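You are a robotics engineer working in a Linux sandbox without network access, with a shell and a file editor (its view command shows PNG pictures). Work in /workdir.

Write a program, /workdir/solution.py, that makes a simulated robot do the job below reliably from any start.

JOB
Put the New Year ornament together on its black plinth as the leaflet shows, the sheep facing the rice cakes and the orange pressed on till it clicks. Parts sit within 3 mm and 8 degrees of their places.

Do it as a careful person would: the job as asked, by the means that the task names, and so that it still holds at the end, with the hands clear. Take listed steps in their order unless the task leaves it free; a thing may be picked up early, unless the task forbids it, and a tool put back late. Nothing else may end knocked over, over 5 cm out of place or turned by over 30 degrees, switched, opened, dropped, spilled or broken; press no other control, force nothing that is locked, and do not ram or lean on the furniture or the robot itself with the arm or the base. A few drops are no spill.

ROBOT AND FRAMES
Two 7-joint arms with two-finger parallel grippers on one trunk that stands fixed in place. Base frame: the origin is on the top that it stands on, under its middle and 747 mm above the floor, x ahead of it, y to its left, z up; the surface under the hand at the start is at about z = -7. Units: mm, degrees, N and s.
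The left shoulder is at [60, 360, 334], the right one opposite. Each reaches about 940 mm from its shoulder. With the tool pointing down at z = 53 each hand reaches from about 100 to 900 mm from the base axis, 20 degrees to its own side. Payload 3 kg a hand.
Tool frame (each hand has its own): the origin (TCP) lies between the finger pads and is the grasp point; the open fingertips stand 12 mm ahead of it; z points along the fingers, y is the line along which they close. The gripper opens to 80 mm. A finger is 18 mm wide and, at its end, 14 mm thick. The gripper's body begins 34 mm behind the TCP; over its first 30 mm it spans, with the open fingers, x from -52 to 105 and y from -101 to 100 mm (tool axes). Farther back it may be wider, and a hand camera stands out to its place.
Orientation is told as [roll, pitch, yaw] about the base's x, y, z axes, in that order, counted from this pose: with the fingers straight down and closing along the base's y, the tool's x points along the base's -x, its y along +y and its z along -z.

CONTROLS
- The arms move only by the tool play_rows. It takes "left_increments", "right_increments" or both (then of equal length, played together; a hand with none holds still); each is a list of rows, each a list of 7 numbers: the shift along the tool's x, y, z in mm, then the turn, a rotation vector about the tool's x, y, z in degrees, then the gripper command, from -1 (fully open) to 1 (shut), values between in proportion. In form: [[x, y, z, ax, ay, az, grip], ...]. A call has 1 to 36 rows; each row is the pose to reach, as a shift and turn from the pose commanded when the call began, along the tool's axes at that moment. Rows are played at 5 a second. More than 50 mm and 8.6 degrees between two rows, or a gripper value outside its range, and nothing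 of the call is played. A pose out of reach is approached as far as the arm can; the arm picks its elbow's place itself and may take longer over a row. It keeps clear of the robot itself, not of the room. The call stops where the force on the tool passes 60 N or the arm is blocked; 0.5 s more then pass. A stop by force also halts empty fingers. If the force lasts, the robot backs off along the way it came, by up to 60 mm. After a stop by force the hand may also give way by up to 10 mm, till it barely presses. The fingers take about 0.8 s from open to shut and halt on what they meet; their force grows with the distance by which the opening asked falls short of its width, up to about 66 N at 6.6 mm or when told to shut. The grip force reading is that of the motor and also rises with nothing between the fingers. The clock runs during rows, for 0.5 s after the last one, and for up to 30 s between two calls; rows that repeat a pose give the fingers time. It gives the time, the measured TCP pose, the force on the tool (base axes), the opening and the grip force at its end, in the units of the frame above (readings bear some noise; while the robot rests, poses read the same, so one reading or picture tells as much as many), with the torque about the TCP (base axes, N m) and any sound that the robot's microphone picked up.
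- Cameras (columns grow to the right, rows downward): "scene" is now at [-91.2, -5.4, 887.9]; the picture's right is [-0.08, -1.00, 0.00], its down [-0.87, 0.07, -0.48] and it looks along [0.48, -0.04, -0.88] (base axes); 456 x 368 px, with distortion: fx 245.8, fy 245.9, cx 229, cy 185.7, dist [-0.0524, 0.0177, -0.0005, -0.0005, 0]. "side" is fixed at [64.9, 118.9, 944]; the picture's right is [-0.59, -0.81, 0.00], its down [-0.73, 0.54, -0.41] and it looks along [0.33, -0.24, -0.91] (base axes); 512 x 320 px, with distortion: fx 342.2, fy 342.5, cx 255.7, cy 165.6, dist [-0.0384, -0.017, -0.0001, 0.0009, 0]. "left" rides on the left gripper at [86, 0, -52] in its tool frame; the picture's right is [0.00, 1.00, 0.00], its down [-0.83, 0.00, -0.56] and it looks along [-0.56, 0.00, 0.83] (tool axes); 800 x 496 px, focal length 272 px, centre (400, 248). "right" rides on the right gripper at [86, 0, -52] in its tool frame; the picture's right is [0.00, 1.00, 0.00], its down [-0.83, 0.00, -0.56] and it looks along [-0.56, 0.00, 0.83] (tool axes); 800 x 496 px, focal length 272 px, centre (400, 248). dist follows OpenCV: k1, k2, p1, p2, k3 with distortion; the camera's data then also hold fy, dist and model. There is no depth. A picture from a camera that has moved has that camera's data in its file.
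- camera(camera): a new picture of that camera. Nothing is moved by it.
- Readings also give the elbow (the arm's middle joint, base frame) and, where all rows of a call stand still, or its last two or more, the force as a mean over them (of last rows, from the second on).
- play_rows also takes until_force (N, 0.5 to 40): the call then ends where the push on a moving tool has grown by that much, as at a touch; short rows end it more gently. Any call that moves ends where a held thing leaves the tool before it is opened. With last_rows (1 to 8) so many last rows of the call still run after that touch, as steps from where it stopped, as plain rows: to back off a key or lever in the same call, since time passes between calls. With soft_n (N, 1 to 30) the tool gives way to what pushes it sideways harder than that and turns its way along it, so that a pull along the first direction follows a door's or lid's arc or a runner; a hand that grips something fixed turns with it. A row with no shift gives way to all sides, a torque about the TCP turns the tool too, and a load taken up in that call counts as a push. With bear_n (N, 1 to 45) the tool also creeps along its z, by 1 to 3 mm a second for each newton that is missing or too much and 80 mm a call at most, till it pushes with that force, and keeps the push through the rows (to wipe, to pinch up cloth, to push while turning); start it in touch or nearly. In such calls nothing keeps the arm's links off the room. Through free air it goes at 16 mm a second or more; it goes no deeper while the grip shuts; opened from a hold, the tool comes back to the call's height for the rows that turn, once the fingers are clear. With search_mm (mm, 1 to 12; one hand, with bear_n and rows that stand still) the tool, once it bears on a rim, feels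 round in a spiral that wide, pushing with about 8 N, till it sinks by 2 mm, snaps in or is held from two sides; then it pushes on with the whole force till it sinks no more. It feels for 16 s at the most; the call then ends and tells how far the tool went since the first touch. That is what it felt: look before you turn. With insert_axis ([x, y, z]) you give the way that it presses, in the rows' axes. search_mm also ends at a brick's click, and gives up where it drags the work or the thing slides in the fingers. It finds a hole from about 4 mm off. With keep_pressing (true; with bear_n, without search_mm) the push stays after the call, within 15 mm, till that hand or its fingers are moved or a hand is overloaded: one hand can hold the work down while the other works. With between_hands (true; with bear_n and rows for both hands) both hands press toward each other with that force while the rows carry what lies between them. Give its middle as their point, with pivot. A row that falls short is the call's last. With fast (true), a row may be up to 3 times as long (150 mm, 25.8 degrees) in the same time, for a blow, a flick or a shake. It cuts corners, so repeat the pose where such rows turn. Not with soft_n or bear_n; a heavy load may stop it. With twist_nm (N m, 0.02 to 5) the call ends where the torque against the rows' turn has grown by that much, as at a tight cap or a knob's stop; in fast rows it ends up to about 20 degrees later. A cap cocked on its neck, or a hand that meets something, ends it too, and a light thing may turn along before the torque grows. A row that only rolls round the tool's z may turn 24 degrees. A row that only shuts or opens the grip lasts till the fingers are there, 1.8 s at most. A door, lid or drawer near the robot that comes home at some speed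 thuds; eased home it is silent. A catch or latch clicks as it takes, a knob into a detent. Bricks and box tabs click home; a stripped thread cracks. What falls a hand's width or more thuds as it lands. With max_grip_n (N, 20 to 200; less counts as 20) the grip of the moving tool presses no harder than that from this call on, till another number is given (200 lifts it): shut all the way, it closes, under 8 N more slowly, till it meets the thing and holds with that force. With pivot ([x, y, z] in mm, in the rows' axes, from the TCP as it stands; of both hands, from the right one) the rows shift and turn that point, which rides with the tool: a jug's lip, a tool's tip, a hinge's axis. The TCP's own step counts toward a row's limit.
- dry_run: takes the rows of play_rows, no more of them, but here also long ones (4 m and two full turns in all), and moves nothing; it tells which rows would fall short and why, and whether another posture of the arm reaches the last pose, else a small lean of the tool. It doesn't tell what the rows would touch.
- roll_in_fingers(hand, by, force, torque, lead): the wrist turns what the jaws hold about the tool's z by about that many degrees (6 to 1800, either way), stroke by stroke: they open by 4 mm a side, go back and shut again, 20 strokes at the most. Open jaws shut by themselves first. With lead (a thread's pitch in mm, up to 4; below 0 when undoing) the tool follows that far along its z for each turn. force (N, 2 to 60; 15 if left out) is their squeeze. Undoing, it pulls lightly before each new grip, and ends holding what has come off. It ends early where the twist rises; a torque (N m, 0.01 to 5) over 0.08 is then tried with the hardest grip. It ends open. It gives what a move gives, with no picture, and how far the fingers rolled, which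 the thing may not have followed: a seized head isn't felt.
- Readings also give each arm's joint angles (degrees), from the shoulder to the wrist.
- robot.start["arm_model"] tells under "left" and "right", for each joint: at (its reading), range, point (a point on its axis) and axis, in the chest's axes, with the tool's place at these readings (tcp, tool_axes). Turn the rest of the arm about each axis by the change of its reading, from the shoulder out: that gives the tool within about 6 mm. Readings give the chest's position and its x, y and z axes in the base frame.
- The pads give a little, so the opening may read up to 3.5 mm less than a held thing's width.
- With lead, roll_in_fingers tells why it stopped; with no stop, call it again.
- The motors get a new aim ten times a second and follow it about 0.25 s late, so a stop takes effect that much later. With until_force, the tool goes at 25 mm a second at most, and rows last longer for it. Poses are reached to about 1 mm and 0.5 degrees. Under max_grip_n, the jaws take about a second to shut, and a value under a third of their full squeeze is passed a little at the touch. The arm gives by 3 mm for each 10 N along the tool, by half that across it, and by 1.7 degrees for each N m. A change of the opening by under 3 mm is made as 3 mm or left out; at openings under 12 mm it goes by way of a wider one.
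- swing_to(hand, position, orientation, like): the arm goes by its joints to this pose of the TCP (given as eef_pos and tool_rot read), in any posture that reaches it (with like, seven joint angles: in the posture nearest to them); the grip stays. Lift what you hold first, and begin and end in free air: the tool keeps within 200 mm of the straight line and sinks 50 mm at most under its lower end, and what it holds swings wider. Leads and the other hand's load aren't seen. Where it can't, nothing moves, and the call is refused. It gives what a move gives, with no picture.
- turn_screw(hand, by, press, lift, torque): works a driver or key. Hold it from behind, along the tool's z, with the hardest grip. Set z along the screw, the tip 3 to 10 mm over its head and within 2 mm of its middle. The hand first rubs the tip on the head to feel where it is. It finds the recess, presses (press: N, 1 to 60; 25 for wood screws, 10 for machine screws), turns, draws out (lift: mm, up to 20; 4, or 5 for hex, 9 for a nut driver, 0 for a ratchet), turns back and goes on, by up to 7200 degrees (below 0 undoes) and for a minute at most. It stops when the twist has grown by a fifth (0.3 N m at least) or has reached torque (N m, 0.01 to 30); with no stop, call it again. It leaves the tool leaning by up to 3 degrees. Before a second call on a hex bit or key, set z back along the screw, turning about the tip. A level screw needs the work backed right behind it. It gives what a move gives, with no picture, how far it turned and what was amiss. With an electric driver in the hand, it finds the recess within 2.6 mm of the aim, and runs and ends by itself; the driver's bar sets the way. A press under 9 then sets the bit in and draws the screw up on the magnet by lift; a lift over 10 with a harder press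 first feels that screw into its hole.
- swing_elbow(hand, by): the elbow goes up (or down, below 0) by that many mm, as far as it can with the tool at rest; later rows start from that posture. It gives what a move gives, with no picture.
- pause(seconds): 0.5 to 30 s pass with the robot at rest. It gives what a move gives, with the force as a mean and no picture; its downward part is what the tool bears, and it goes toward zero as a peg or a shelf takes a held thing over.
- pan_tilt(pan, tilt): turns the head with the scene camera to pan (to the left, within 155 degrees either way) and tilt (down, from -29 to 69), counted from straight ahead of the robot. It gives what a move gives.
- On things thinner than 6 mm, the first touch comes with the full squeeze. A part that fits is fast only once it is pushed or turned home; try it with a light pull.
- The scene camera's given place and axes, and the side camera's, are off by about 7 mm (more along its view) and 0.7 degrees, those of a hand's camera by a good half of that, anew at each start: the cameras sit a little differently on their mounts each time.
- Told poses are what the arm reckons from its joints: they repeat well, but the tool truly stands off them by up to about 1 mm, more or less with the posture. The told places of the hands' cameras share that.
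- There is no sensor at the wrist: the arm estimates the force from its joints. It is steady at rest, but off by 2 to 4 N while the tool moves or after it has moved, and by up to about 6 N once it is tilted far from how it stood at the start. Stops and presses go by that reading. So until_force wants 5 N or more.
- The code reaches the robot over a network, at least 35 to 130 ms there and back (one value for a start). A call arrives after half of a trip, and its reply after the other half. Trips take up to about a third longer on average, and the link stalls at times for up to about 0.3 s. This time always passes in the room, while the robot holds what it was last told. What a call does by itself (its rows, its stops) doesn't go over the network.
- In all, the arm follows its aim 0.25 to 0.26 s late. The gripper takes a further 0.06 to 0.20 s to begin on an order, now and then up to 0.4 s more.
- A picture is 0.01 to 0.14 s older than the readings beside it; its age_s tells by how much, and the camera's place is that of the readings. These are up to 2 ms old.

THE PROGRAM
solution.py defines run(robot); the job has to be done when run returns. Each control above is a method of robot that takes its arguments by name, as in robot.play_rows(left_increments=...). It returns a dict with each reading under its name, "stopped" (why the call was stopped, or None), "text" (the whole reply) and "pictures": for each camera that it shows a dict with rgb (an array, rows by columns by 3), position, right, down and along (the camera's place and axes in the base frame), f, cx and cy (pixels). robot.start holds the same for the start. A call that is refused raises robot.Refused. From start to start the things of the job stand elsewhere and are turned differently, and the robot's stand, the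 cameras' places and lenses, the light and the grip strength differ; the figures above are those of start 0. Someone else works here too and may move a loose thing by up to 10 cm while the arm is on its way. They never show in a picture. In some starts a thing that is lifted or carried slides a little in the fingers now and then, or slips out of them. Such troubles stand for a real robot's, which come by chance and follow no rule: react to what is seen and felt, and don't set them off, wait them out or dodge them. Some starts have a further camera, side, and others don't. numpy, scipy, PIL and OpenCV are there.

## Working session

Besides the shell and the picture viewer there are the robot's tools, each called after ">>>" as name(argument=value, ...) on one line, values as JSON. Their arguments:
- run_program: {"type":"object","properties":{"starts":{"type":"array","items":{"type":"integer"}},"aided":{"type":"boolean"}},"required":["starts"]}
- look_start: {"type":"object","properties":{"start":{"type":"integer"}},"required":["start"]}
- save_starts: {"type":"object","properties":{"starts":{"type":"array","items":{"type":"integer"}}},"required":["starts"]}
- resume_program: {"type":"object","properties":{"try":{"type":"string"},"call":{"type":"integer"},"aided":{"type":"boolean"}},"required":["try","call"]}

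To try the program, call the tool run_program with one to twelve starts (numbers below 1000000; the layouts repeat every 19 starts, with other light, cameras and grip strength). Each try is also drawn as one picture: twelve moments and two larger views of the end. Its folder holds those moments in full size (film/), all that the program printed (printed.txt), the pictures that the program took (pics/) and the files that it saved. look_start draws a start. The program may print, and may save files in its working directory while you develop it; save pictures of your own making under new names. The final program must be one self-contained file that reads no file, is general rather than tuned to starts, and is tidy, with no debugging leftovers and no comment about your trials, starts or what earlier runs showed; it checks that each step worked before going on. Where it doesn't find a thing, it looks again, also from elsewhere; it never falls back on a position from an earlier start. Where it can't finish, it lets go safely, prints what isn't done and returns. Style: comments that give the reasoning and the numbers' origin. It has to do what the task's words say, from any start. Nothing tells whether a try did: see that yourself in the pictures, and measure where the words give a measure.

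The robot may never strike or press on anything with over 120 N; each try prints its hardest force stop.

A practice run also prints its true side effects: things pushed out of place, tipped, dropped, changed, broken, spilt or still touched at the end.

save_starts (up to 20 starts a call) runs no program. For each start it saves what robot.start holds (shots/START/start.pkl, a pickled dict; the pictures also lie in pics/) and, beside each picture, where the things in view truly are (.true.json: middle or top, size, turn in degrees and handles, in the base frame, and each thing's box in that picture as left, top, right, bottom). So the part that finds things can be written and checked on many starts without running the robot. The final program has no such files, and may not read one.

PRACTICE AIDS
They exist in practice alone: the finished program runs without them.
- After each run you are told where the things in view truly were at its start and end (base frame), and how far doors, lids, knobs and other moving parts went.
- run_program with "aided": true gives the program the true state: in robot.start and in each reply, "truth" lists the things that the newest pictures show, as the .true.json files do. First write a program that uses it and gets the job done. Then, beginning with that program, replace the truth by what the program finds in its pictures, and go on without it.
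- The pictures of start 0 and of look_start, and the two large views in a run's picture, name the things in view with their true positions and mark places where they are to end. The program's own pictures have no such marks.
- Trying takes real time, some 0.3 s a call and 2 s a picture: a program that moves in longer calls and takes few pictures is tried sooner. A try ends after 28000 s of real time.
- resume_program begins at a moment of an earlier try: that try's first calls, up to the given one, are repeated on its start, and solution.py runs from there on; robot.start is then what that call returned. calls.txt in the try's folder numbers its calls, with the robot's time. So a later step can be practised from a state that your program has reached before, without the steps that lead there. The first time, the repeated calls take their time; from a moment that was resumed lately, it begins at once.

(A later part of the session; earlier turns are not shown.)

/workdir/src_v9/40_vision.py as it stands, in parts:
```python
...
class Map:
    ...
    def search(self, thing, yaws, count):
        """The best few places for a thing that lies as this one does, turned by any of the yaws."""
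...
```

```bash
cd /workdir && sed -n 250,315p src/60_job.py; cat dev/tr.sh; W=260 dev/tr.sh 039_start6 '> take screen' 75
```

```text
        scene, views, errors = self.scene, list(views), [self.misfit(step, view) for view in views]
        further = filter(None, map(self.front_view, (0, 60, -60)))
        while not sits(step, errors) and (view := next(further, None)):
            self.recheck([view])
            views.append(view)
            errors.append(self.misfit(step, view))
        if sits(step, errors):
            if step.name == 'screen':
                self.leaning = min(angle_between(error[:3, 2], UP) for error in errors if error is not None) > 1.6
            return
        score, seen = scene.cocked(scene.placed.pop(step), step.depth, views[-3:])
        if score > FOUND:
            scene.loose.append(seen)
        raise Trouble(f'the {step.name} does not sit in its place')

    # ---- handling

    def fetch(self, part, goals, depth, askew=False):
        """Take a part in a grip that gets it to one of the goals; False if there is no such grip."""
        picks = Planner(self.scene, part).picks(self.arms, part, goals, depth, self.tried, askew=askew)
        for pick in itertools.islice(picks, 8):
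            self.employ(pick.arm, pick.joints)
            if pick.arm.gets_along(pick.legs + pick.rest):
                self.tried.append((pick.arm, pick.tool))
                self.take(part, pick)
                return True
        return False

    def take(self, part, pick):
        """Grip a part and lift it."""
        scene, arm, grip = self.scene, pick.arm, pick.grip
        arm.opening = pick.opening
        self.approach(arm, pick.legs)
        scene.loose.remove(part)  # whatever goes wrong from here on, it has to be found anew
        views = []
        for way in 30, 25:
            views.append(arm.look())
            score, seen = scene.pin_down(part, views, scene.others(), 4)
            latest, shown = support(seen, views[-1:], scene.others())  # from near by, something may hide it
            if score < FOUND or latest < DOUBTED and shown > 20 or norm(seen.middle - part.middle) > 8:
                raise Trouble(f'the {part.name} is not where it was')
            twin_score, twin = scene.best_twin(seen, views, scene.others())
            if twin_score > score + CLEARLY:
                scene.loose.append(twin)  # from afar, it would be mistaken again
                raise Trouble(f'the {part.name} is turned another way than it seemed')
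            tool = seen.pose @ inv(part.pose) @ pick.tool
            arm.move(backed(tool, way), 20)
        if arm.feel(tool, step=3) < 3:
            arm.pinch()
        if arm.opening or not grip.width - 5 < arm.gap < pick.opening - SPARE + 2:  # the pads give by up to 3.5 mm
            self.let_go(arm)
            raise Trouble(f'the fingers did not get round the {part.name}')
        # The pads centre the part and square it; what the hand is off in their plane remains.
        error = inv(arm.pose) @ tool
        arm.holds = [frame(error[:3, 3] * (1, 0, 1), turn_of(error) * (0, 1, 0)) @ inv(grip.pose)]
        arm.held, arm.width = part.at(arm.holds[0]), arm.gap
        arm.move(scene.lifted(arm.pose, part), 8)
        self.watch_held(arm, arm.look())
        if apart(inv(arm.held.pose), grip.pose)[0] > (10 if part.name == 'screen' else 4.5):  # too little hold is left
            if self.set_down(arm, tool @ inv(grip.pose), max((arm.pose @ arm.held.pose - seen.pose)[2, 3] - 6, 0)):
                raise Trouble(f'the {part.name} slid in the fingers as it was lifted')

    def let_go(self, arm):
        arm.held = None
        arm.grip(arm.opening or arm.gap + 1 + RELEASE)
        arm.move(backed(arm.pose, HOVER), 15)
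#!/bin/bash
# tr.sh RUN 'from-regex' N [skip] : compact trace
grep -v "fit fitted\|look_at\|= way_to.*-> (\|= feel\|recheck.*-> () \|= fetch.*True\|< aim\|> aim\|watch_plinth\|> verify\|fit sits\|= misfit" /workdir/runs/$1/trace.txt | sed -n "/$2/,\$p" | sed -E "s/hand would fall short: row [0-9, ]+/ /; s/hand out of reach, approached as far as the arm can: row [0-9, ]+/ OOR /; s/the force on the tool changed by as much as w/TOUCH/; s/\{'until_force': ([0-9.]+)\}/uf\1/; s/ +/ /g; s/\. / /g; s/-0 /0 /g; s/; another posture.*//" | cut -c1-${W:-200} | tail -n +${4:-1} | head -$3
 83 54 > take screen[ 472 -297.8 2.7 0.3 -0.2 -86.2] Pick(right [ 9 -30 0 137 0 73 -85.] grip[ 0 0 83 180 0 0 0.] w5.8)
 86 54 settle screen (view18) 0.66 [-0.02 -0.86 -0.1 -0.34 0 -0.05]
 88 54 settle screen (view18, view19) 0.68 [-0.17 -0.76 -0.12 -0.31 0.04 -0.13]
 90 54 play r 9 [ 0.6 0.6 24.7 0 0.4 -0.1 0.6] uf8.0 | pos [471.3, -298.7, 85.6] F [-0.3, 0.0, 1.1] gap 17.8 0.0 | 
 91 54 play r 2 [ 0 0 0 0 0 0 1.] {'max_grip_n': 20} | pos [471.3, -298.6, 85.7] F [-0.5, 0.0, 1.3] gap 5.6 18.3 | 
 92 54 play r 2 [ 0 0 0 0 0 0 1.] {'max_grip_n': 200} | pos [471.3, -298.6, 85.7] F [-0.2, -0.2, 1.1] gap 5.6 30.2 | 
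 94 55 = watch_held right view20 -> 0.71 [ 0.77 0.43 83.31 -179.68 -0.04 -0.27 0 ]
 94 55 > insert right screen
 98 55 = watch_held right view21 -> 0.73 [ 0.88 0.37 83.37 -179.78 -0.08 -0.4 0 ]
 99 55 = bring right ((0, [321.7 -78.5 15.5 74.1 0 0 0 ])) -> [321.7 -78.5 15.5 74.1 0 0 0 ] 
 100 56 = watch_held right view22 -> 0.63 [ 0.74 0.22 83.47 -179.83 0 -0.53 0 ]
 101 57 play r 5 [ 0.4 0.4 19.3 0.2 0.4 0.5 1 ] uf8.0 | pos [321.3, -79.8, 116.2] F [0.0, -1.2, 0.1] gap 5.6 29.6 | 
 102 57 = watch_held right view23 -> 0.64 [ 0.79 0.44 83.48 -179.84 -0.04 -0.49 0 ]
 102 58 > lower right [321.5 -78.6 15.3 74 0 0 0 ] 11.32 [7]
 106 58 play r 8 [-0.7 -0.6 15.3 0.1 -0.1 -0.1 1 ] uf8.0 | pos [322.0, -78.9, 108.6] F [0.0, -0.4, -1.7] gap 5.6 29.9 | TOUCH 
 107 60 = watch_held right view24 -> 0.48 [ 0.75 0.51 83.17 -179.92 -0.13 0.14 0 ]
 111 60 play r 8 [ 0.1 -0.3 14.7 0.2 -0.1 0 1 ] uf8.0 | pos [322.3, -78.0, 107.3] F [1.6, -1.6, 1.1] gap 5.6 30.0 | TOUCH 
 112 62 = watch_held right view25 -> 0.49 [ 0.74 0.36 83.06 -179.93 -0.24 0.23 0 ]
 117 62 play r 8 [ 0 -0.6 15 0.2 0 -0.1 1 ] uf8.0 | pos [322.3, -80.9, 107.2] F [3.5, -0.7, -0.9] gap 5.6 29.6 | TOUCH 
 118 64 = watch_held right view26 -> 0.46 [ 0.69 0.37 91.69 -179.8 -0.12 0.21 0 ]
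 118 64 < lower -> True 
 119 64 play r 2 [0 0 0 0 0 0 0.6] {} | pos [321.4, -80.9, 107.2] F [3.2, -1.5, -0.6] gap 16.4 0.0 | 
 121 64 > do bamboo
 125 65 > take bamboo[ 255.2 242.6 2.2 0.2 0.2 -170.5] Pick(right [ 72 -30 0 137 0 73 2.] grip[ 0.6 -1.8 53.9 -120 13 -7.5 0 ] w18.3)
 129 66 settle bamboo (view29) 0.61 [ 0.37 0.07 -0.1 -0.06 0.08 -0.23]
 131 66 settle bamboo (view29, view30) 0.60 [ 0.55 0.15 -0.09 0.03 0.01 -0.33]
 133 67 play r 9 [ 0.3 0 24.2 -0.1 0.1 0.1 0.2] uf8.0 | pos [253.3, 244.1, 55.8] F [0.3, 0.1, -1.2] gap 30.4 0.1 | 
 134 67 play r 2 [ 0 0 0 0 0 0 1.] {'max_grip_n': 20} | pos [253.9, 244.2, 56.4] F [0.7, -0.8, 0.2] gap 17.5 17.8 | 
 135 67 play r 2 [ 0 0 0 0 0 0 1.] {'max_grip_n': 200} | pos [252.9, 244.3, 56.7] F [0.5, -0.2, -0.1] gap 17.1 30.6 | 
 137 67 = watch_held right view31 -> 0.70 [ 0.04 -2.11 54.65 -119.3 12.54 -7.66 0 ]
 137 67 > insert right bamboo
 141 68 = watch_held right view32 -> 0.72 [ 0.37 -1.97 54.52 -119.32 12.46 -7.74 0 ]
 142 68 = bring right ((0, [317.7 4.1 15.4 74 0 0 0 ])) -> [317.7 4.1 15.4 74 0 0 0 ] 
 143 69 = watch_held right view33 -> 0.68 [ 0.07 -1.85 54.52 -119.29 12.62 -7.73 0 ]
 144 70 play r 5 [-4.6 1.2 19.4 0.1 0.3 0.1 1 ] uf8.0 | pos [315.5, 4.8, 84.0] F [0.1, -0.2, 1.1] gap 17.1 30.3 | 
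 145 70 = watch_held right view34 -> 0.69 [ 0.26 -1.94 54.6 -119.43 12.39 -7.78 0 ]
 145 71 > lower right [317.9 3.7 15.5 73.9 0 0 0 ] 8.49 [7]
 149 71 play r 6 [-2.2 -0.3 11.3 -0.3 -0.3 0.3 1 ] uf8.0 | pos [315.9, 4.1, 70.0] F [0.6, 0.2, 3.2] gap 17.1 29.6 | 
 149 71 < lower -> True 
 150 71 play r 2 [ 0 0 0 0 0 0 0.3] {} | pos [315.8, 4.2, 68.8] F [-0.4, 1.0, 0.1] gap 28.0 0.1 | 
 152 72 > do bamboo
 160 72 > take bamboo[ 437.1 -337.8 3.3 -0.3 -0.1 93.8] Pick(left [ 59 -30 0 137 0 73 93.] grip[ -0.6 -1.8 53.9 -60 13 7.5 0 ] w18.3)
 164 72 settle bamboo (view37) 0.61 [ 0.22 -0.11 -0.15 -0.08 -0.1 3.06]
 166 73 settle bamboo (view37, view38) 0.59 [ 0.31 0.19 -0.34 0.02 -0.13 3.08]
 168 74 play l 9 [ 0.6 -0.4 24.2 -0.2 0 -0.1 0.2] uf8.0 | pos [438.5, -338.3, 56.7] F [-0.1, 0.5, -0.3] gap 30.1 0.0 | 
 169 74 play l 2 [ 0 0 0 0 0 0 1.] {'max_grip_n': 20} | pos [439.0, -337.7, 57.2] F [0.0, 0.3, -0.3] gap 17.5 17.6 | 
 170 74 play l 2 [0 0 0 0 0 0 1.] {'max_grip_n': 200} | pos [439.0, -337.8, 57.4] F [0.1, -0.2, -0.4] gap 17.1 30.3 | 
 172 74 = watch_held left view39 -> 0.69 [ -0.45 -2.31 54.53 -60.28 12.91 7.91 0 ]
 172 74 > insert left bamboo
 177 75 = watch_held left view40 -> 0.69 [ -0.67 -2.18 54.44 -60.16 12.93 7.99 0 ]
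 178 75 = bring left ((0, [ 274.8 -146.8 15.7 74 0 0 0 ])) -> [ 274.8 -146.8 15.7 74 0 0 0 ] 
 179 76 = watch_held left view41 -> 0.68 [ -0.63 -2.09 54.39 -60.22 12.89 7.98 0 ]
 180 76 play l 5 [-3.3 -0.1 18.2 0 -0.1 -0.1 1 ] uf8.0 | pos [273.7, -145.1, 85.6] F [-1.2, 0.8, 0.8] gap 17.1 30.5 | 
 181 77 = watch_held left view42 -> 0.67 [ -0.41 -2.24 54.42 -60.16 12.8 7.79 0 ]
 181 79 > lower left [ 276 -146.1 15.5 74.2 0 0 0 ] 8.49 [7]
 185 79 play l 7 [-3.4 -0.5 11.6 0.2 -0.1 0.3 1 ] uf8.0 | pos [274.1, -145.2, 70.5] F [-0.4, 1.5, 5.8] gap 17.1 30.2 | 
 185 79 < lower -> True 
 186 79 play l 2 [ 0 0 0 0 0 0 0.3] {} | pos [274.2, -145.1, 70.5] F [-0.5, 0.7, 0.6] gap 28.0 0.0 | 
 188 80 > do large cake
 198 86 > take large cake[294.6 161.2 2.2 -0.1 -0.4 1 ] Pick(right [ 70 -30 0 137 0 73 -75.] grip[ 2.8 0 21 0 0 15 0 ] w52.8)
 202 86 settle large cake (view45) 0.74 [-0.42 -0.91 -0.18 0 0.04 -1.04]
 204 86 settle large cake (view45, view46) 0.68 [-0.53 -0.99 -0.06 -0.01 0.04 -1.1 ]
 206 86 play r 9 [-0.5 0 25.8 0.1 0.1 0.2 -0.6] uf8.0 | pos [291.4, 162.2, 22.9] F [-0.4, -0.8, 1.1] gap 65.1 0.1 | 
 207 86 play r 2 [ 0 0 0 0 0 0 1.] {'max_grip_n': 20} | pos [291.4, 162.2, 22.8] F [-0.3, -0.7, 1.4] gap 51.8 17.3 | 
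 208 86 play r 2 [ 0 0 0 0 0 0 1.] {'max_grip_n': 200} | pos [291.4, 162.2, 22.8] F [-0.5, -1.0, 1.3] gap 51.4 29.4 | 
 210 86 = watch_held right view47 -> 0.51 [ 3.41 -0.64 20.62 0.21 -0.05 15.3 0 ]
 210 86 > insert right large cake
 214 87 = watch_held right view48 -> 0.44 [ 3.39 -0.3 20.77 -0.01 -0.09 15.27 0 ]
 215 87 = bring right [24] -> [262.8 -61.6 46.2 -45.9 0 0 0 ] 
 216 88 = watch_held right view49 -> 0.44 [ 3.36 -0.45 20.83 0.03 -0.11 15.26 0 ]
 217 88 play r 5 [-5.4 0.6 18.6 0.1 0.2 0.1 1 ] uf8.0 | pos [261.0, -58.7, 121.8] F [-0.3, -0.6, 1.6] gap 51.4 29.1 | 
 218 88 = watch_held right view50 -> 0.38 [ 3.25 -0.59 20.96 0 -0.15 15.23 0 ]
 218 89 > lower right [262.1 -62 45.5 -45.9 0 0 0 ] 49.06 [7]
 222 89 play r 27 [-14.3 0.1 50.9 0.1 0.1 0.2 1 ] uf8.0 | pos [260.5, -59.2, 66.2] F [0.2, -1.8, 2.6] gap 51.4 29.1 | 
 222 89 < lower -> True 
```

```bash
cd /workdir && sed -n 80,130p runs/039_start6/calls.txt | cut -c1-220; cat dev/crop.py | head -40; cat dev/show.py
```

```text
80 149.7 s dry_run
81 151.2 s play_rows
82 154.2 s swing_to
83 154.3 s dry_run
84 156.4 s play_rows
85 156.4 s camera
86 156.6 s camera
87 157.8 s play_rows
88 157.9 s camera
89 158.9 s play_rows
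90 161.2 s play_rows
91 163.3 s play_rows
92 164.2 s play_rows
93 165.6 s play_rows
94 165.7 s camera
95 166.2 s dry_run
96 167.2 s play_rows
97 169.9 s play_rows
98 169.9 s camera
99 171.6 s play_rows
100 171.6 s camera
101 174.9 s play_rows
102 175.0 s camera
103 176.8 s play_rows
104 177.5 s play_rows
105 178.2 s play_rows
106 179.9 s play_rows
107 180.0 s camera
108 183.1 s play_rows
109 183.8 s play_rows
110 184.6 s play_rows
111 186.3 s play_rows
112 186.3 s camera
113 189.3 s play_rows
114 190.1 s play_rows
115 190.8 s play_rows
116 191.6 s play_rows
117 193.1 s play_rows
118 193.2 s camera
119 196.3 s play_rows
120 197.9 s play_rows
121 198.0 s camera
122 199.7 s dry_run
123 201.2 s play_rows
124 203.2 s swing_to
125 203.3 s dry_run
126 206.0 s play_rows
127 206.1 s camera
128 207.1 s play_rows
129 207.1 s camera
130 208.7 s play_rows
# crop.py name size RUN:n,n,n ... -> v/a.png (raw crops round the true thing)
exec(open('/workdir/dev/lib.py').read())
ims=[]; name=sys.argv[1]; size=float(sys.argv[2])
for a in sys.argv[3:]:
    d,ns=a.split(':'); R=Run(d)
    for n in map(int,ns.split(',')):
        v=R.view(n); c=[t for t in R.recs[n]['truth'] if TN.get(t['name'])==name]
        if not c: continue
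        t=min(c,key=lambda t:norm(t['centre']-v.pose[:3,3])); p=v.project(np.array(t['centre'])); h=size*272/carry(inv(v.pose),t['centre'])[2]
        M=np.array([[-h/110,0,p[0]+h],[0,-h/110,p[1]+h]]); im=np.clip(cv2.warpAffine(v.rgb,M,(220,220),flags=cv2.INTER_CUBIC|cv2.WARP_INVERSE_MAP)*1.2,0,255).astype('u1')
        cv2.putText(im,'%d t%d'%(n,t['tilt']),(2,14),0,.5,(255,255,0)); ims.append(im)
sheet(ims,'/workdir/v/a.png',1320)
# show.py RUN n [n...] : views with the next state's models drawn; n may be like 12:3 (zoom 3 on the held part) or 12f (full, clean)
exec(open('/workdir/dev/lib.py').read())
R=Run(sys.argv[1]); ims=[]
for a in sys.argv[2:]:
    n=int(a.split(':')[0].rstrip('f')); v=R.view(n); sc=R.scene(n+1); h=R.held(n,sc); things=sc.others()+([h] if h else [])
    z=float(a.split(':')[1]) if ':' in a else 1
    im=np.clip(v.rgb*min(2,245/np.percentile(v.rgb,99)),0,255).astype('u1'); im=cv2.resize(im,None,fx=z,fy=z,interpolation=cv2.INTER_CUBIC)
    if 'f' not in a:
        for t in things:
            for p in (v.project(Edges(t,v,1,[o for o in things if o is not t],2).points)+.5)*z-.5: cv2.circle(im,tuple(np.round(p).astype(int).tolist()),0 if z<3 else 1,(0,255,255),-1)
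    if z>1:
        c=(v.project(h.middle if h else carry(v.tool,(0,0,60)))*z).astype(int); w=260; c=np.clip(c,w,(im.shape[1]-w,im.shape[0]-w)); im=im[c[1]-w:c[1]+w,c[0]-w:c[0]+w]
    im=np.ascontiguousarray(im[::-1,::-1]); cv2.putText(im,str(n),(5,20),0,.7,(255,255,0),2); ims.append(im)
sheet(ims,'/workdir/v/a.png')
```

```bash
cd /workdir && export OMP_NUM_THREADS=1 OPENBLAS_NUM_THREADS=1; python3 dev/show.py 039_start6 23 26 27 121; grep -n "misfit\|sits" runs/039_start6/trace.txt | sed -E 's/ +/ /g' | cut -c1-200 | head -30; cat dev/lib.py
```

```text
115: 121 64 = misfit screen view27 -> [ 0. -0.1 0.3 -70.7 104.4 146.2 -0. ] 
158: 152 72 = misfit bamboo view35 -> [ -0.2 -0.2 0.2 92.5 130.9 -123.1 0. ] 
201: 188 80 = misfit bamboo view43 -> [ 0.2 -0.2 0.2 -93.3 131.2 122.3 -0. ] 
243: 225 89 = misfit large cake view51 -> [ -0.4 0.1 -0.4 45.5 -68.8 166. 0. ] 
517: 570 219 = misfit small cake view121 -> [ 0.3 0.2 0.1 81.7 -119.1 131.9 0. ] 
564: 605 223 = misfit orange view129 -> [ 0. 0.7 -0.2 132.4 -162.1 74.1 0. ] 
603: 639 224 = misfit sign view137 -> [ 0. 0.1 1.2 -99. -137.1 -116.2 0. ] 
649: 673 230 = misfit sheep view145 -> [ 0.3 0.2 1.1 -44.7 -67.7 -166.4 0. ] 
658: 683 230 = misfit screen view146 -> None 
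660: 683 230 = misfit screen view147 -> None 
665: 688 231 = misfit screen view148 -> None 
670: 695 231 = misfit screen view149 -> None 
675: 700 232 = misfit screen view150 -> None 
import sys,glob,time,pickle; sys.path.insert(0,'/workdir/dev')
for _f in sorted(glob.glob('/workdir/src/*.py')): exec(compile(open(_f).read(),_f,'exec'))
np.set_printoptions(precision=2,suppress=True,linewidth=170)
from types import SimpleNamespace as NS
class FakeArm:
    def __init__(s,side): s.side=side; s.mount_error=np.eye(4); s.held=None
def mkview(l,arm):
    arm.pose,arm.gap=l['pose'],l['gap']; v=View(l['pic'],arm); v.tag=l.get('tag'); return v
vec=lambda M:np.r_[M[:3,3],turn_of(M)]
def oldsets():
    CAL,PL,_=pickle.load(open('/workdir/dev/cal.pkl','rb')); out=[]
    FN={'screen':'goldscreen','bamboo':'bamboodecoration','large cake':'largecake','small cake':'smallcake','orange':'woodenorange','sign':'greetingsign','sheep':'claysheep'}
    for d,cal in CAL:
        log,truth=pickle.load(open(f'/workdir/{d}/log.pkl','rb')); arms={s:FakeArm(s) for s in SIDE}
        for s in SIDE: arms[s].mount_error=cal[s]@frame(turn=(-.5/272*57.3,0,0))
        pl=[p for p in PL if p[0]==d][0]
        things=[('plinth',pl[1])]+[(n,P) for n,f in FN.items() for dd,P,s in pickle.load(open(f'/workdir/dev/fit_{f}.pkl','rb'))[1] if dd==d]
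        out.append(NS(d=d,views=[mkview(l,arms[l['side']]) for l in log[1:]],truth=truth,scale=pl[2],table=pl[1][2,3],things=things,arms=arms))
    return out
def draw(view,things,sc=3,pad=15,full=False,others=()):
    px=np.vstack([view.project(Edges(t,view,1,others,1.5).points) for t in things]+[view.project(things[0].middle)[None]])
    lo=np.clip(px.min(0)-pad,0,(780,480)).astype(int); hi=np.maximum(px.max(0)+pad,lo+10).astype(int)
    if full: lo,hi=np.array([0,0]),np.array([800,496])
    im=view.rgb[lo[1]:hi[1],lo[0]:hi[0]]; im=np.clip(im*min(2,240/np.percentile(im,99)),0,255).astype('u1')
    im=cv2.resize(im,None,fx=sc,fy=sc,interpolation=cv2.INTER_CUBIC)
    for p in (px-lo+.5)*sc-.5: cv2.circle(im,tuple(np.round(p).astype(int).tolist()),0 if sc<5 else 1,(0,255,255),-1)
    return np.ascontiguousarray(im[::-1,::-1])
def sheet(ims,out,width=1600):
    rows=[];cur=[];w=0
    for im in ims:
        if cur and w+im.shape[1]>width: rows.append(cur);cur=[];w=0
        cur.append(im);w+=im.shape[1]
    rows.append(cur); W=max(sum(i.shape[1] for i in r) for r in rows)
    S=np.zeros((sum(max(i.shape[0] for i in r) for r in rows),W,3),'u1');y=0
    for r in rows:
        x=0
        for i in r: S[y:y+i.shape[0],x:x+i.shape[1]]=i;x+=i.shape[1]
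        y+=max(i.shape[0] for i in r)
    cv2.imwrite(out,S[...,::-1])
TN={'gold screen':'screen','bamboo decoration':'bamboo','large rice cake':'large cake','small rice cake':'small cake','wooden orange':'orange','greeting sign':'sign','clay sheep':'sheep','ornament plinth':'plinth','ornament leaflet':'leaflet','rice cake board':'sign tray','gold screen board':'screen tray'}
def truth_of(S):
    import json
    out={}
    for f in glob.glob(f'/workdir/shots/{S}/pics/*.true.json'):
        for t in json.load(open(f))['things']: out[(t['name'],tuple(t['centre']))]=t
    return list(out.values())
def true_scene(truth):
    sc=Scene(); pl=[t for t in truth if t['name']=='ornament plinth'][0]
    sc.table=pl['foot_top_z'][0]; sc.resize(pl['size'][0]/220)
    for t in truth:
        n=TN.get(t['name'])
        if not n: continue
        th=sc.new(n,(0,t['tilt'],0) if n=='orange' else (t['tilt'],0,0))
        P=spin(t['yaw'])@th.pose; P[:2,3]=0; m=carry(P,th.shape.middle) if n!='leaflet' else np.zeros(3)
        P[:2,3]=np.array(t['centre'][:2])-m[:2]; P[2,3]+=t['foot_top_z'][0]-sc.table if n!='leaflet' else 0
        if n=='leaflet': P[2,3]=sc.table
        th.pose=P
        if n=='plinth': sc.plinth=th
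        elif n=='leaflet': sc.leaflet=th
        elif 'tray' in n: sc.trays.append(th)
        else: sc.loose.append(th)
    return sc
def scene_of(st):
    sc=Scene(); sc.table=st['table']; sc.resize(st['scale']); T=lambda d:d and Thing(d[0],sc.shapes[d[0]],d[1].copy())
    sc.leaflet,sc.plinth=T(st['leaflet']),T(st['plinth']); sc.trays,sc.loose,pl=[[*map(T,st[k])] for k in ('trays','loose','placed')]; sc.placed=dict(zip(st.get('steps') and [STEPS[k] for k in st['steps']] or STEPS,pl))
    return sc
class Run:
    def __init__(s,d):
        s.d=d; s.recs,s.end=pickle.load(open(f'/workdir/runs/{d}/views.pkl','rb')); s.arms={k:FakeArm(k) for k in SIDE}
        for k in SIDE: s.arms[k].mount_error=s.end['mounts'][k]
    def view(s,n):
        r=s.recs[n]; v=mkview({**r,'pic':{**r['pic'],'rgb':cv2.imdecode(np.fromfile(f'/workdir/runs/{s.d}/views/{n}.bin','u1'),1)}},s.arms[r['side']]); v.n=n; return v
    def state(s,n): return s.recs[n]['state'] if n<len(s.recs) else s.end
    def scene(s,n): return scene_of(s.state(n))
    def held(s,n,sc,after=True):
        r=s.recs[n]; h=s.state(n+1)['held'][r['side']][0] if after else None
        h=h or r['held']
        return h and Thing(h[0],sc.shapes[h[0]],r['pose']@h[1])
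```

View /workdir/v/a.png

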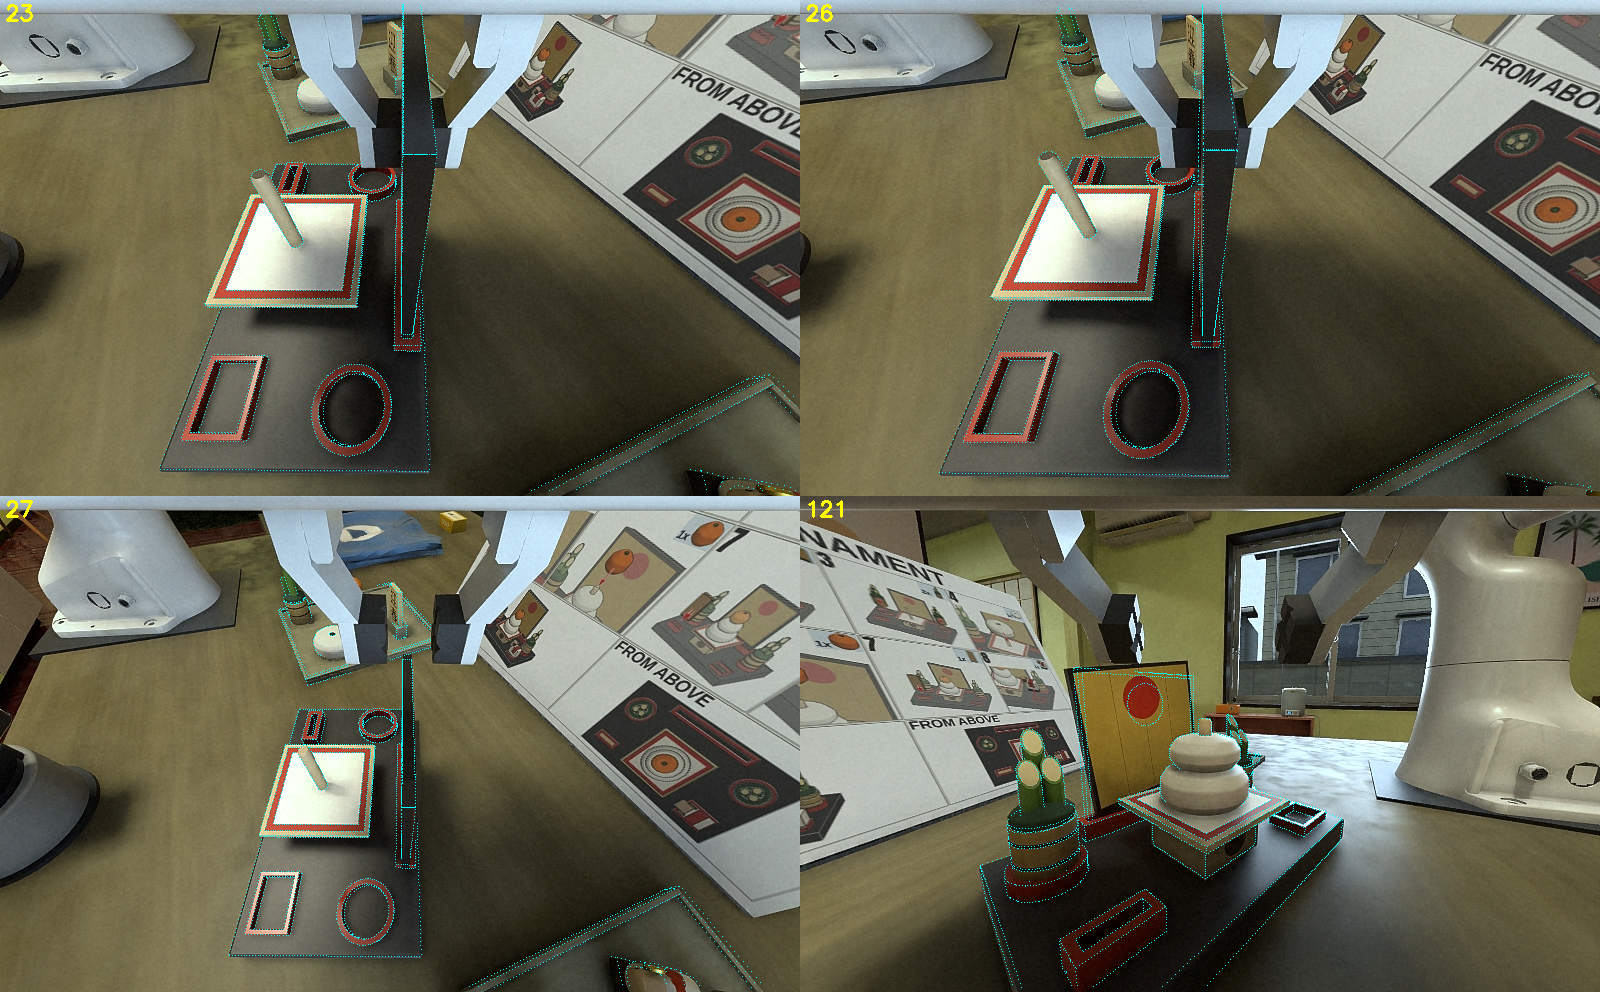

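```bash
cd /workdir && cat > /tmp/scr.py <<'E'
import glob,re
for f in sorted(glob.glob('runs/0[2-3]*_start*/trace.txt')):
    if f<'runs/021': continue
    L=open(f).read().split('\n'); out=[]; on=False; held=None
    for l in L:
        if '> insert' in l: held=l.split()[-1]
        if '> lower' in l and held=='screen': on=True; n=0; zs=[]; ws=[]
        if on and 'until_force' in l:
            m=re.search(r'pos \[(.*?)\]',l); zs.append(float(m.group(1).split(',')[2]))
        if on and 'watch_held' in l: ws.append(re.sub(r' +',' ',l.split('->')[1])[:60])
        if on and '< lower' in l: on=False; out.append((zs,ws,l.split()[-1])); held=None
    print(f.split('/')[1], [(o[0],o[2]) for o in out if len(o[0])>1 or o[1]] or 'ok')
E
python3 /tmp/scr.py | awk '{ if ($2=="ok") n++; else print } END {print n, "ok"}' | cut -c1-200; grep -n "def cocked" -A22 src/45_scene.py; grep -n "def nearest" -A10 src/*.py; grep -n "def best_fit" -A22 src/*.py
```

```text
021_start40 [([111.8, 111.3, 100.6], 'True')]
021_start42 [([114.5, 114.0, 103.9], 'True')]
022_start51 [([111.1, 99.5], 'True')]
034_start16 [([103.2, 103.1, 92.5], 'True')]
034_start4 [([111.5, 111.9], 'True')]
035_start1 [([111.3, 106.5, 105.3, 105.4, 105.0], 'False')]
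035_start18 [([154.1, 153.7, 153.7, 154.0, 153.7, 153.9, 153.8], 'False'), ([112.5, 112.4, 112.2, 112.3, 112.0, 112.6], 'True'), ([115.6, 106.4], 'True')]
035_start5 [([145.9, 134.6], 'True')]
036_start1 [([115.3, 104.9], 'True')]
036_start16 [([134.5, 134.8, 134.9, 135.4, 135.7, 124.8], 'True')]
037_start16 [([102.8, 103.1, 103.8, 92.4], 'True')]
037_start2 [([101.7, 101.7], 'True')]
039_start13 [([111.9, 100.6], 'True')]
039_start6 [([108.6, 107.3, 107.2], 'True')]
54 ok
121:    def cocked(self, part, depth, views):
122-        """Like settle, for a part that sticks somewhere on its way into a socket that deep."""
123-        guesses = [part.at(part.pose @ frame((0, 0, height), turn)) for height in np.arange(0, depth + 4, 6)
124-                   for turn in ((0, 0, 0), (15, 0, 0), (-15, 0, 0), (0, 15, 0), (0, -15, 0))]
125-        return best_fit(guesses, nearest(views, part), (4, 4, 4, 8, 8, 12), 8, self.others())
126-
127-    def chart(self, views, area=WHOLE_TABLE, step=3.0, blind=()):
128-        """A map of that part of the table, leaving out the leaflet, which has pictures of all the parts."""
129-        return Map(views, (*area[0], self.table), np.array(area[1]), step, [t for t in (self.leaflet, *blind) if t])
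130-
131-    def find(self, name, chart, yaws=(-180, 180), floor=0.0):
132-        """The likeliest place on the chart for one more thing of that name, lying any way, and its support."""
133-        others, finds = [o for o in self.others() if not o.name == name == 'plinth'], []
134-        taken = [o.middle for o in others if (o.name in RESTS) == (name in RESTS)]
135-        solids = [self.plinth] if name in RESTS else []
136-        for turn in RESTS.get(name, [(0, 0, 0)]):
137-            thing = self.new(name, turn, floor)
138-            step = min(30, np.degrees(1.5 * chart.step / np.abs(thing.shape.corners[:, :2]).max()))
139-            turns = np.zeros(1) if name in ROUND and turn[1] % 180 == 0 else np.arange(*yaws, step)
140-            guesses = [t for t in map(self.grounded, chart.search(thing, turns, 14))
141-                       if all(norm(t.middle - middle) > 18 for middle in taken) and all(t.distance(o) > -7 for o in solids)]
142-            fits = [self.settle(t, chart.views, others, 2 * chart.step) for t in guesses[:5 if finds else 10]]
143-            if fits:
src/45_scene.py:13:def nearest(views, thing):
src/45_scene.py-14-    """The four pictures that show a thing from nearest."""
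src/45_scene.py-15-    views = [view for view in views if view.shows(view.project(thing.middle), -thing.shape.radius)]
src/45_scene.py-16-    return sorted(views, key=lambda view: norm(view.pose[:3, 3] - thing.middle))[:4]
src/45_scene.py-17-
src/45_scene.py-18-
src/45_scene.py-19-def likelihood(found):
src/45_scene.py-20-    """For comparing fits: parts mostly stand upright, so another rest has to fit a little better."""
src/45_scene.py-21-    score, thing = found
src/45_scene.py-22-    return score + 0.03 * (thing.pose[2, 2] > 0.95)
src/45_scene.py-23-
src/40_vision.py:205:def best_fit(guesses, views, slack, reach, others=(), pivot=None, doubt=0.0):
src/40_vision.py-206-    """The support of the guess that fits best, and that guess fitted."""
src/40_vision.py-207-    return best_of([fit(guess, views, slack, reach, others, pivot) for guess in guesses], doubt)
src/40_vision.py-208-
src/40_vision.py-209-
src/40_vision.py-210-class Calibration:
src/40_vision.py-211-    """The kit's scale, the table's height and how the cameras sit, from pictures of the plinth from several sides.
src/40_vision.py-212-    The plinth is found in each picture by itself, and all is then set to bring its corners to where they were found."""
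src/40_vision.py-213-
src/40_vision.py-214-    def __init__(self):
src/40_vision.py-215-        self.corners = Shape(MODELS['plinth']).corners[::10]
src/40_vision.py-216-        self.marks = []  # for each hand, its pictures with the corners' pixels
src/40_vision.py-217-        self.unknowns = np.array([USUAL_SCALE, USUAL_TABLE])  # then, for each hand: the plinth's x, y and yaw, and the mount's error
src/40_vision.py-218-
src/40_vision.py-219-    def plinth(self, unknowns):
src/40_vision.py-220-        return Thing('plinth', Shape(MODELS['plinth'], unknowns[0]), frame((*unknowns[-9:-7], unknowns[1])) @ spin(unknowns[-7]))
src/40_vision.py-221-
src/40_vision.py-222-    def sighted(self, plinth, view, good):
src/40_vision.py-223-        """A mount may be 10 mm off, too far for the edges to pull the plinth in; so a poor fit is begun again from all round."""
src/40_vision.py-224-        slack = 8, 8, 12, 0.7, 0.7, 3
src/40_vision.py-225-        fits = [best_fit([plinth], [view], slack, 6)]
src/40_vision.py-226-        for z in 0, -11, 11:
src/40_vision.py-227-            if best_of(fits)[0] < good:
```

```bash
cd /workdir && grep -n "screen" src/20_kit.py src/45_scene.py src/50_plan.py src/40_vision.py | cut -c1-200
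```

```text
src/20_kit.py:47:    'screen': [('black', board(50, 114.5)), ('gloss', box(50, 3.06, (114.5, 114.6))), ('gold', box(47.2, 3.11, (3, 112))),
src/20_kit.py:64:RACKS = {'screen': (20, 65, FLOOR), 'sign': (40, 50, FLOOR)}  # where on their trays these two stand
src/20_kit.py:66:for part, half in ('screen', 51), ('sign', 15):
src/20_kit.py:71:RESTS = {'screen': [(0, 0, 0), (90, 0, 0)],
src/20_kit.py:84:STEPS = [Step('screen', (0, 54, SLAB), 12), Step('bamboo', (-83, 26, SLAB), 9), Step('bamboo', (83, 26, SLAB), 9),
src/20_kit.py:91:PINCHES = {'screen': [((0, 0, 88), (0, 180), 0), ((0, 0, 98), (0, 180), 0.6)],
src/45_scene.py:152:        """Add a tray, turned so that its rack fits, with the screen or the sign that stands in that rack."""
src/45_scene.py:197:        if board.name == 'screen' or board.pose[2, 2] > 0.7:
src/50_plan.py:65:        # The screen has play in its slot, and may lean either way.
src/50_plan.py:66:        leaning = [t.at(t.pose @ frame(turn=(lean, 0, 0))) for t in self.things if t.name == 'screen' for lean in (-3, 3)]
```

```bash
cd /workdir && sed -n 1,110p src/20_kit.py
```

```text
# ---------------------------------------------------------------- the kit
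# Sizes are those of the kit at full size, measured in pictures from many sides; all its parts share one
# scale, which is measured at each start. A model stands on z = 0 with its front to -y, as in the leaflet.

def cane(x, y, height):
    """A bamboo cane and its slanted cut, which faces the front."""
    stem, cut = lathe([(5.2, 30), (5.2, height)], (x, y), 12), lathe([(4.2, height - 1), (4.2, height + 0.1)], (x, y), 12)
    for points in stem[12:], cut:
        points[:, 2] += 1.28 * (points[:, 1] - y)
    return [('green', stem), ('cream', cut)]


def cake(radius, height):
    profile = [(radius - 4, 0), (radius, 5), (radius, height - 8), (radius - 3.5, height - 2.6), (radius * 0.44, height)]
    return [('white', lathe(profile, sides=32)), ('dark', lathe([(4.2, -0.05), (4.2, height + 0.05)], sides=16))]


def board(half, height):
    """A board 6 mm thick, chamfered at its foot."""
    return np.vstack([box(half, 3.06, (1.8, height)), box(half - 1.8, 1.2, (0, 1.8))])


def disc(profile, at):
    """A lathed piece whose axis runs from front to back."""
    return lathe(profile, sides=16)[:, [0, 2, 1]] + at


def painted(paint, pieces):
    return [(paint, piece) for piece in pieces]


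USUAL_SCALE, USUAL_TABLE = 0.965, -5.0  # the middles of the ranges of that scale and of the table's height
SLAB, STAND, PEG = 20, 52, 104  # heights of the plinth's top, of its offering stand and of the peg
FLOOR = 6  # and of a tray's floor
MODELS = {
    'plinth': [('black', box(108.7, 64, (0, SLAB))),
               *painted('red', walls((0, 54), (50.3, 3.3), 4.15, (SLAB, 31.8))),
               *painted('red', ring((-83, 26), 16.25, 19.75, (SLAB, 29)) + ring((83, 26), 16.25, 19.75, (SLAB, 29))),
               *painted('red', walls((-78, -40), (14.2, 3.3), 4.15, (SLAB, 31.8))),
               *painted('red', walls((78, -40), (16.3, 11.3), 3.15, (SLAB, 26.8))),
               *[(paint, box(half, (-12 - half, -12 + half), z)) for paint, half, z in (
                   ('wood', 24, (SLAB, 48.4)), ('wood', 39.2, (48.4, STAND - 0.1)), ('red', 35.85, (50, STAND)),
                   ('white', 31.1, (50, STAND + 0.1)))],
               ('wood', lathe([(3.95, STAND), (3.95, PEG - 1.5), (2.9, PEG)], (0, -12), 16))],
    'screen': [('black', board(50, 114.5)), ('gloss', box(50, 3.06, (114.5, 114.6))), ('gold', box(47.2, 3.11, (3, 112))),
               ('red', disc([(16.2, -3.16), (16.2, 3.16)], (0, 0, 90.5)))],
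    'bamboo': [('wood', lathe([(16, 0), (16, 34)])), ('pine', lathe([(15.2, 34), (15.6, 36), (9, 41)])),
               *[('dark', lathe([(16.2, z - 0.6), (16.2, z + 0.6)])) for z in (14.5, 26.5)],
               *cane(0, 6, 73.8), *cane(-5.2, -3, 59.9), *cane(5.2, -3, 59.9)],
    'large cake': cake(28, 23),
    'small cake': cake(22, 19),
    'orange': [('orange', lathe([(10, 0), (15, 6), (15, 16.2), (7.7, 24)])),
               ('pine', lathe([(3, 23), (3, 24.5)], sides=12)), ('hole', lathe([(4.1, -0.05), (4.1, 1)], sides=12))],
    'sign': [('wood', board(14, 63.6))],
    'sheep': [('black', box(15.7, 10.7, (0, 8))), ('white', lump((1.2, 0, 20.7), (16.7, 11.3, 11.1), 0.49)),
              ('wood', lump((-16.4, 0, 31.8), (8.2, 7.2, 7.9), 0.6)), ('red', lump((1.3, 0, 25.1), (3.7, 10.6, 6.9), 0.13)),
              *[('gold', disc([(4.2, -1.5), (5.2, 0), (4.2, 1.5)], (-12, y, 35.2))) for y in (-8.5, 8.5)]],
    'tray': painted('grey', [box(86, 96, (0, FLOOR)), *walls((0, 0), (86, 96), 4, (0, 11))]),
    # The leaflet is an A3 sheet on an easel, of the same size with any kit.
    'leaflet': [('paper', np.array([[x, y, z] for x in (-210, 210) for y, z in ((-96, 5), (-94, 5), (52, 263), (54, 263))]))],
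    'easel': [('paper', np.array([[x, y, z] for x in (-210, 210) for y, z in ((-98, 0), (-98, 7), (50, 266), (56, 266), (96, 0))]))]}
RACKS = {'screen': (20, 65, FLOOR), 'sign': (40, 50, FLOOR)}  # where on their trays these two stand
RACK_DEPTH = 18
for part, half in ('screen', 51), ('sign', 15):
    MODELS[part + ' tray'] = MODELS['tray'] + painted('grey', walls(RACKS[part][:2], (half, 3.8), 4.3, (FLOOR, FLOOR + RACK_DEPTH)))

# The ways that a loose part can lie, as rotation vectors; the first is upright.
ON_SIDE = [(0, 90, 0), (0, -90, 0), (90, 0, 0), (-90, 0, 0)]
RESTS = {'screen': [(0, 0, 0), (90, 0, 0)],
         'sign': [(tilt, 0, 0) for tilt in (0, 90, 79, 101)],  # the last two with one end on a tray's rim
         'large cake': [(0, tilt, 0) for tilt in (0, 90, 180)], 'small cake': [(0, tilt, 0) for tilt in (0, 90, 180)],
         'orange': [(0, tilt, 0) for tilt in (0, 50, 90, 137, 180)],  # the flats of its profile
         'bamboo': [(0, 0, 0), *ON_SIDE],
         'sheep': [(0, 0, 0), *ON_SIDE, (0, 165, 0)]}
ROUND = ('large cake', 'small cake', 'orange')
# Poses that a part may be mistaken for: a bamboo's three canes look much alike, and so do a round part's two ends.
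TWINS = {'bamboo': [spin(a) for a in range(30, 360, 30)],
         **{name: [frame((0, 0, 2 * waist), (180, 0, 0))] for name, waist in zip(ROUND, (11, 9, 11.6))}}

# The leaflet's steps: the part, its seat on the plinth, and how far over the seat its socket or the peg begins.
Step = collections.namedtuple('Step', 'name seat depth')
STEPS = [Step('screen', (0, 54, SLAB), 12), Step('bamboo', (-83, 26, SLAB), 9), Step('bamboo', (83, 26, SLAB), 9),
         Step('large cake', (0, -12, STAND), PEG - STAND), Step('small cake', (0, -12, 75), PEG - 75),
         Step('orange', (0, -12, 94), PEG - 94), Step('sign', (-78, -40, SLAB), 12), Step('sheep', (78, -40, SLAB), 7)]

# Where a part may be pinched: a point between the pads, the yaws of the hand (0 closes from front to back),
# a cost for a hold that is less sure, and maybe a turn of the hand to close from top to bottom. The pads always
# meet a part squarely, or they would squeeze it out.
PINCHES = {'screen': [((0, 0, 88), (0, 180), 0), ((0, 0, 98), (0, 180), 0.6)],
           'sign': [((0, 0, 53), (0, 180), 0), ((0, 0, 53), (90, 270), 0.5)],
           # Its three canes lie still between the pads only with two against one; else they may roll.
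           'bamboo': [((0, 0, 52), (60, 120, 240, 300), 0), ((0, 0, 52), (0, 180), 1), ((0, 0, 52), range(30, 360, 60), 1.3),
                      ((0, 0, 24), range(0, 360, 15), 0.1)],
           'large cake': [((0, 0, 11), [0], 0)], 'small cake': [((0, 0, 9), [0], 0)], 'orange': [((0, 0, 12), [0], 0)],
           'sheep': [((2, 0, 23), (0, 180), 0), ((0, 0, 27), (90, 270), 0.5),
                     *[((4.5, 0, 16), (0, 180), 1, (turn, 0, 0)) for turn in (-90, 90)]]}
```

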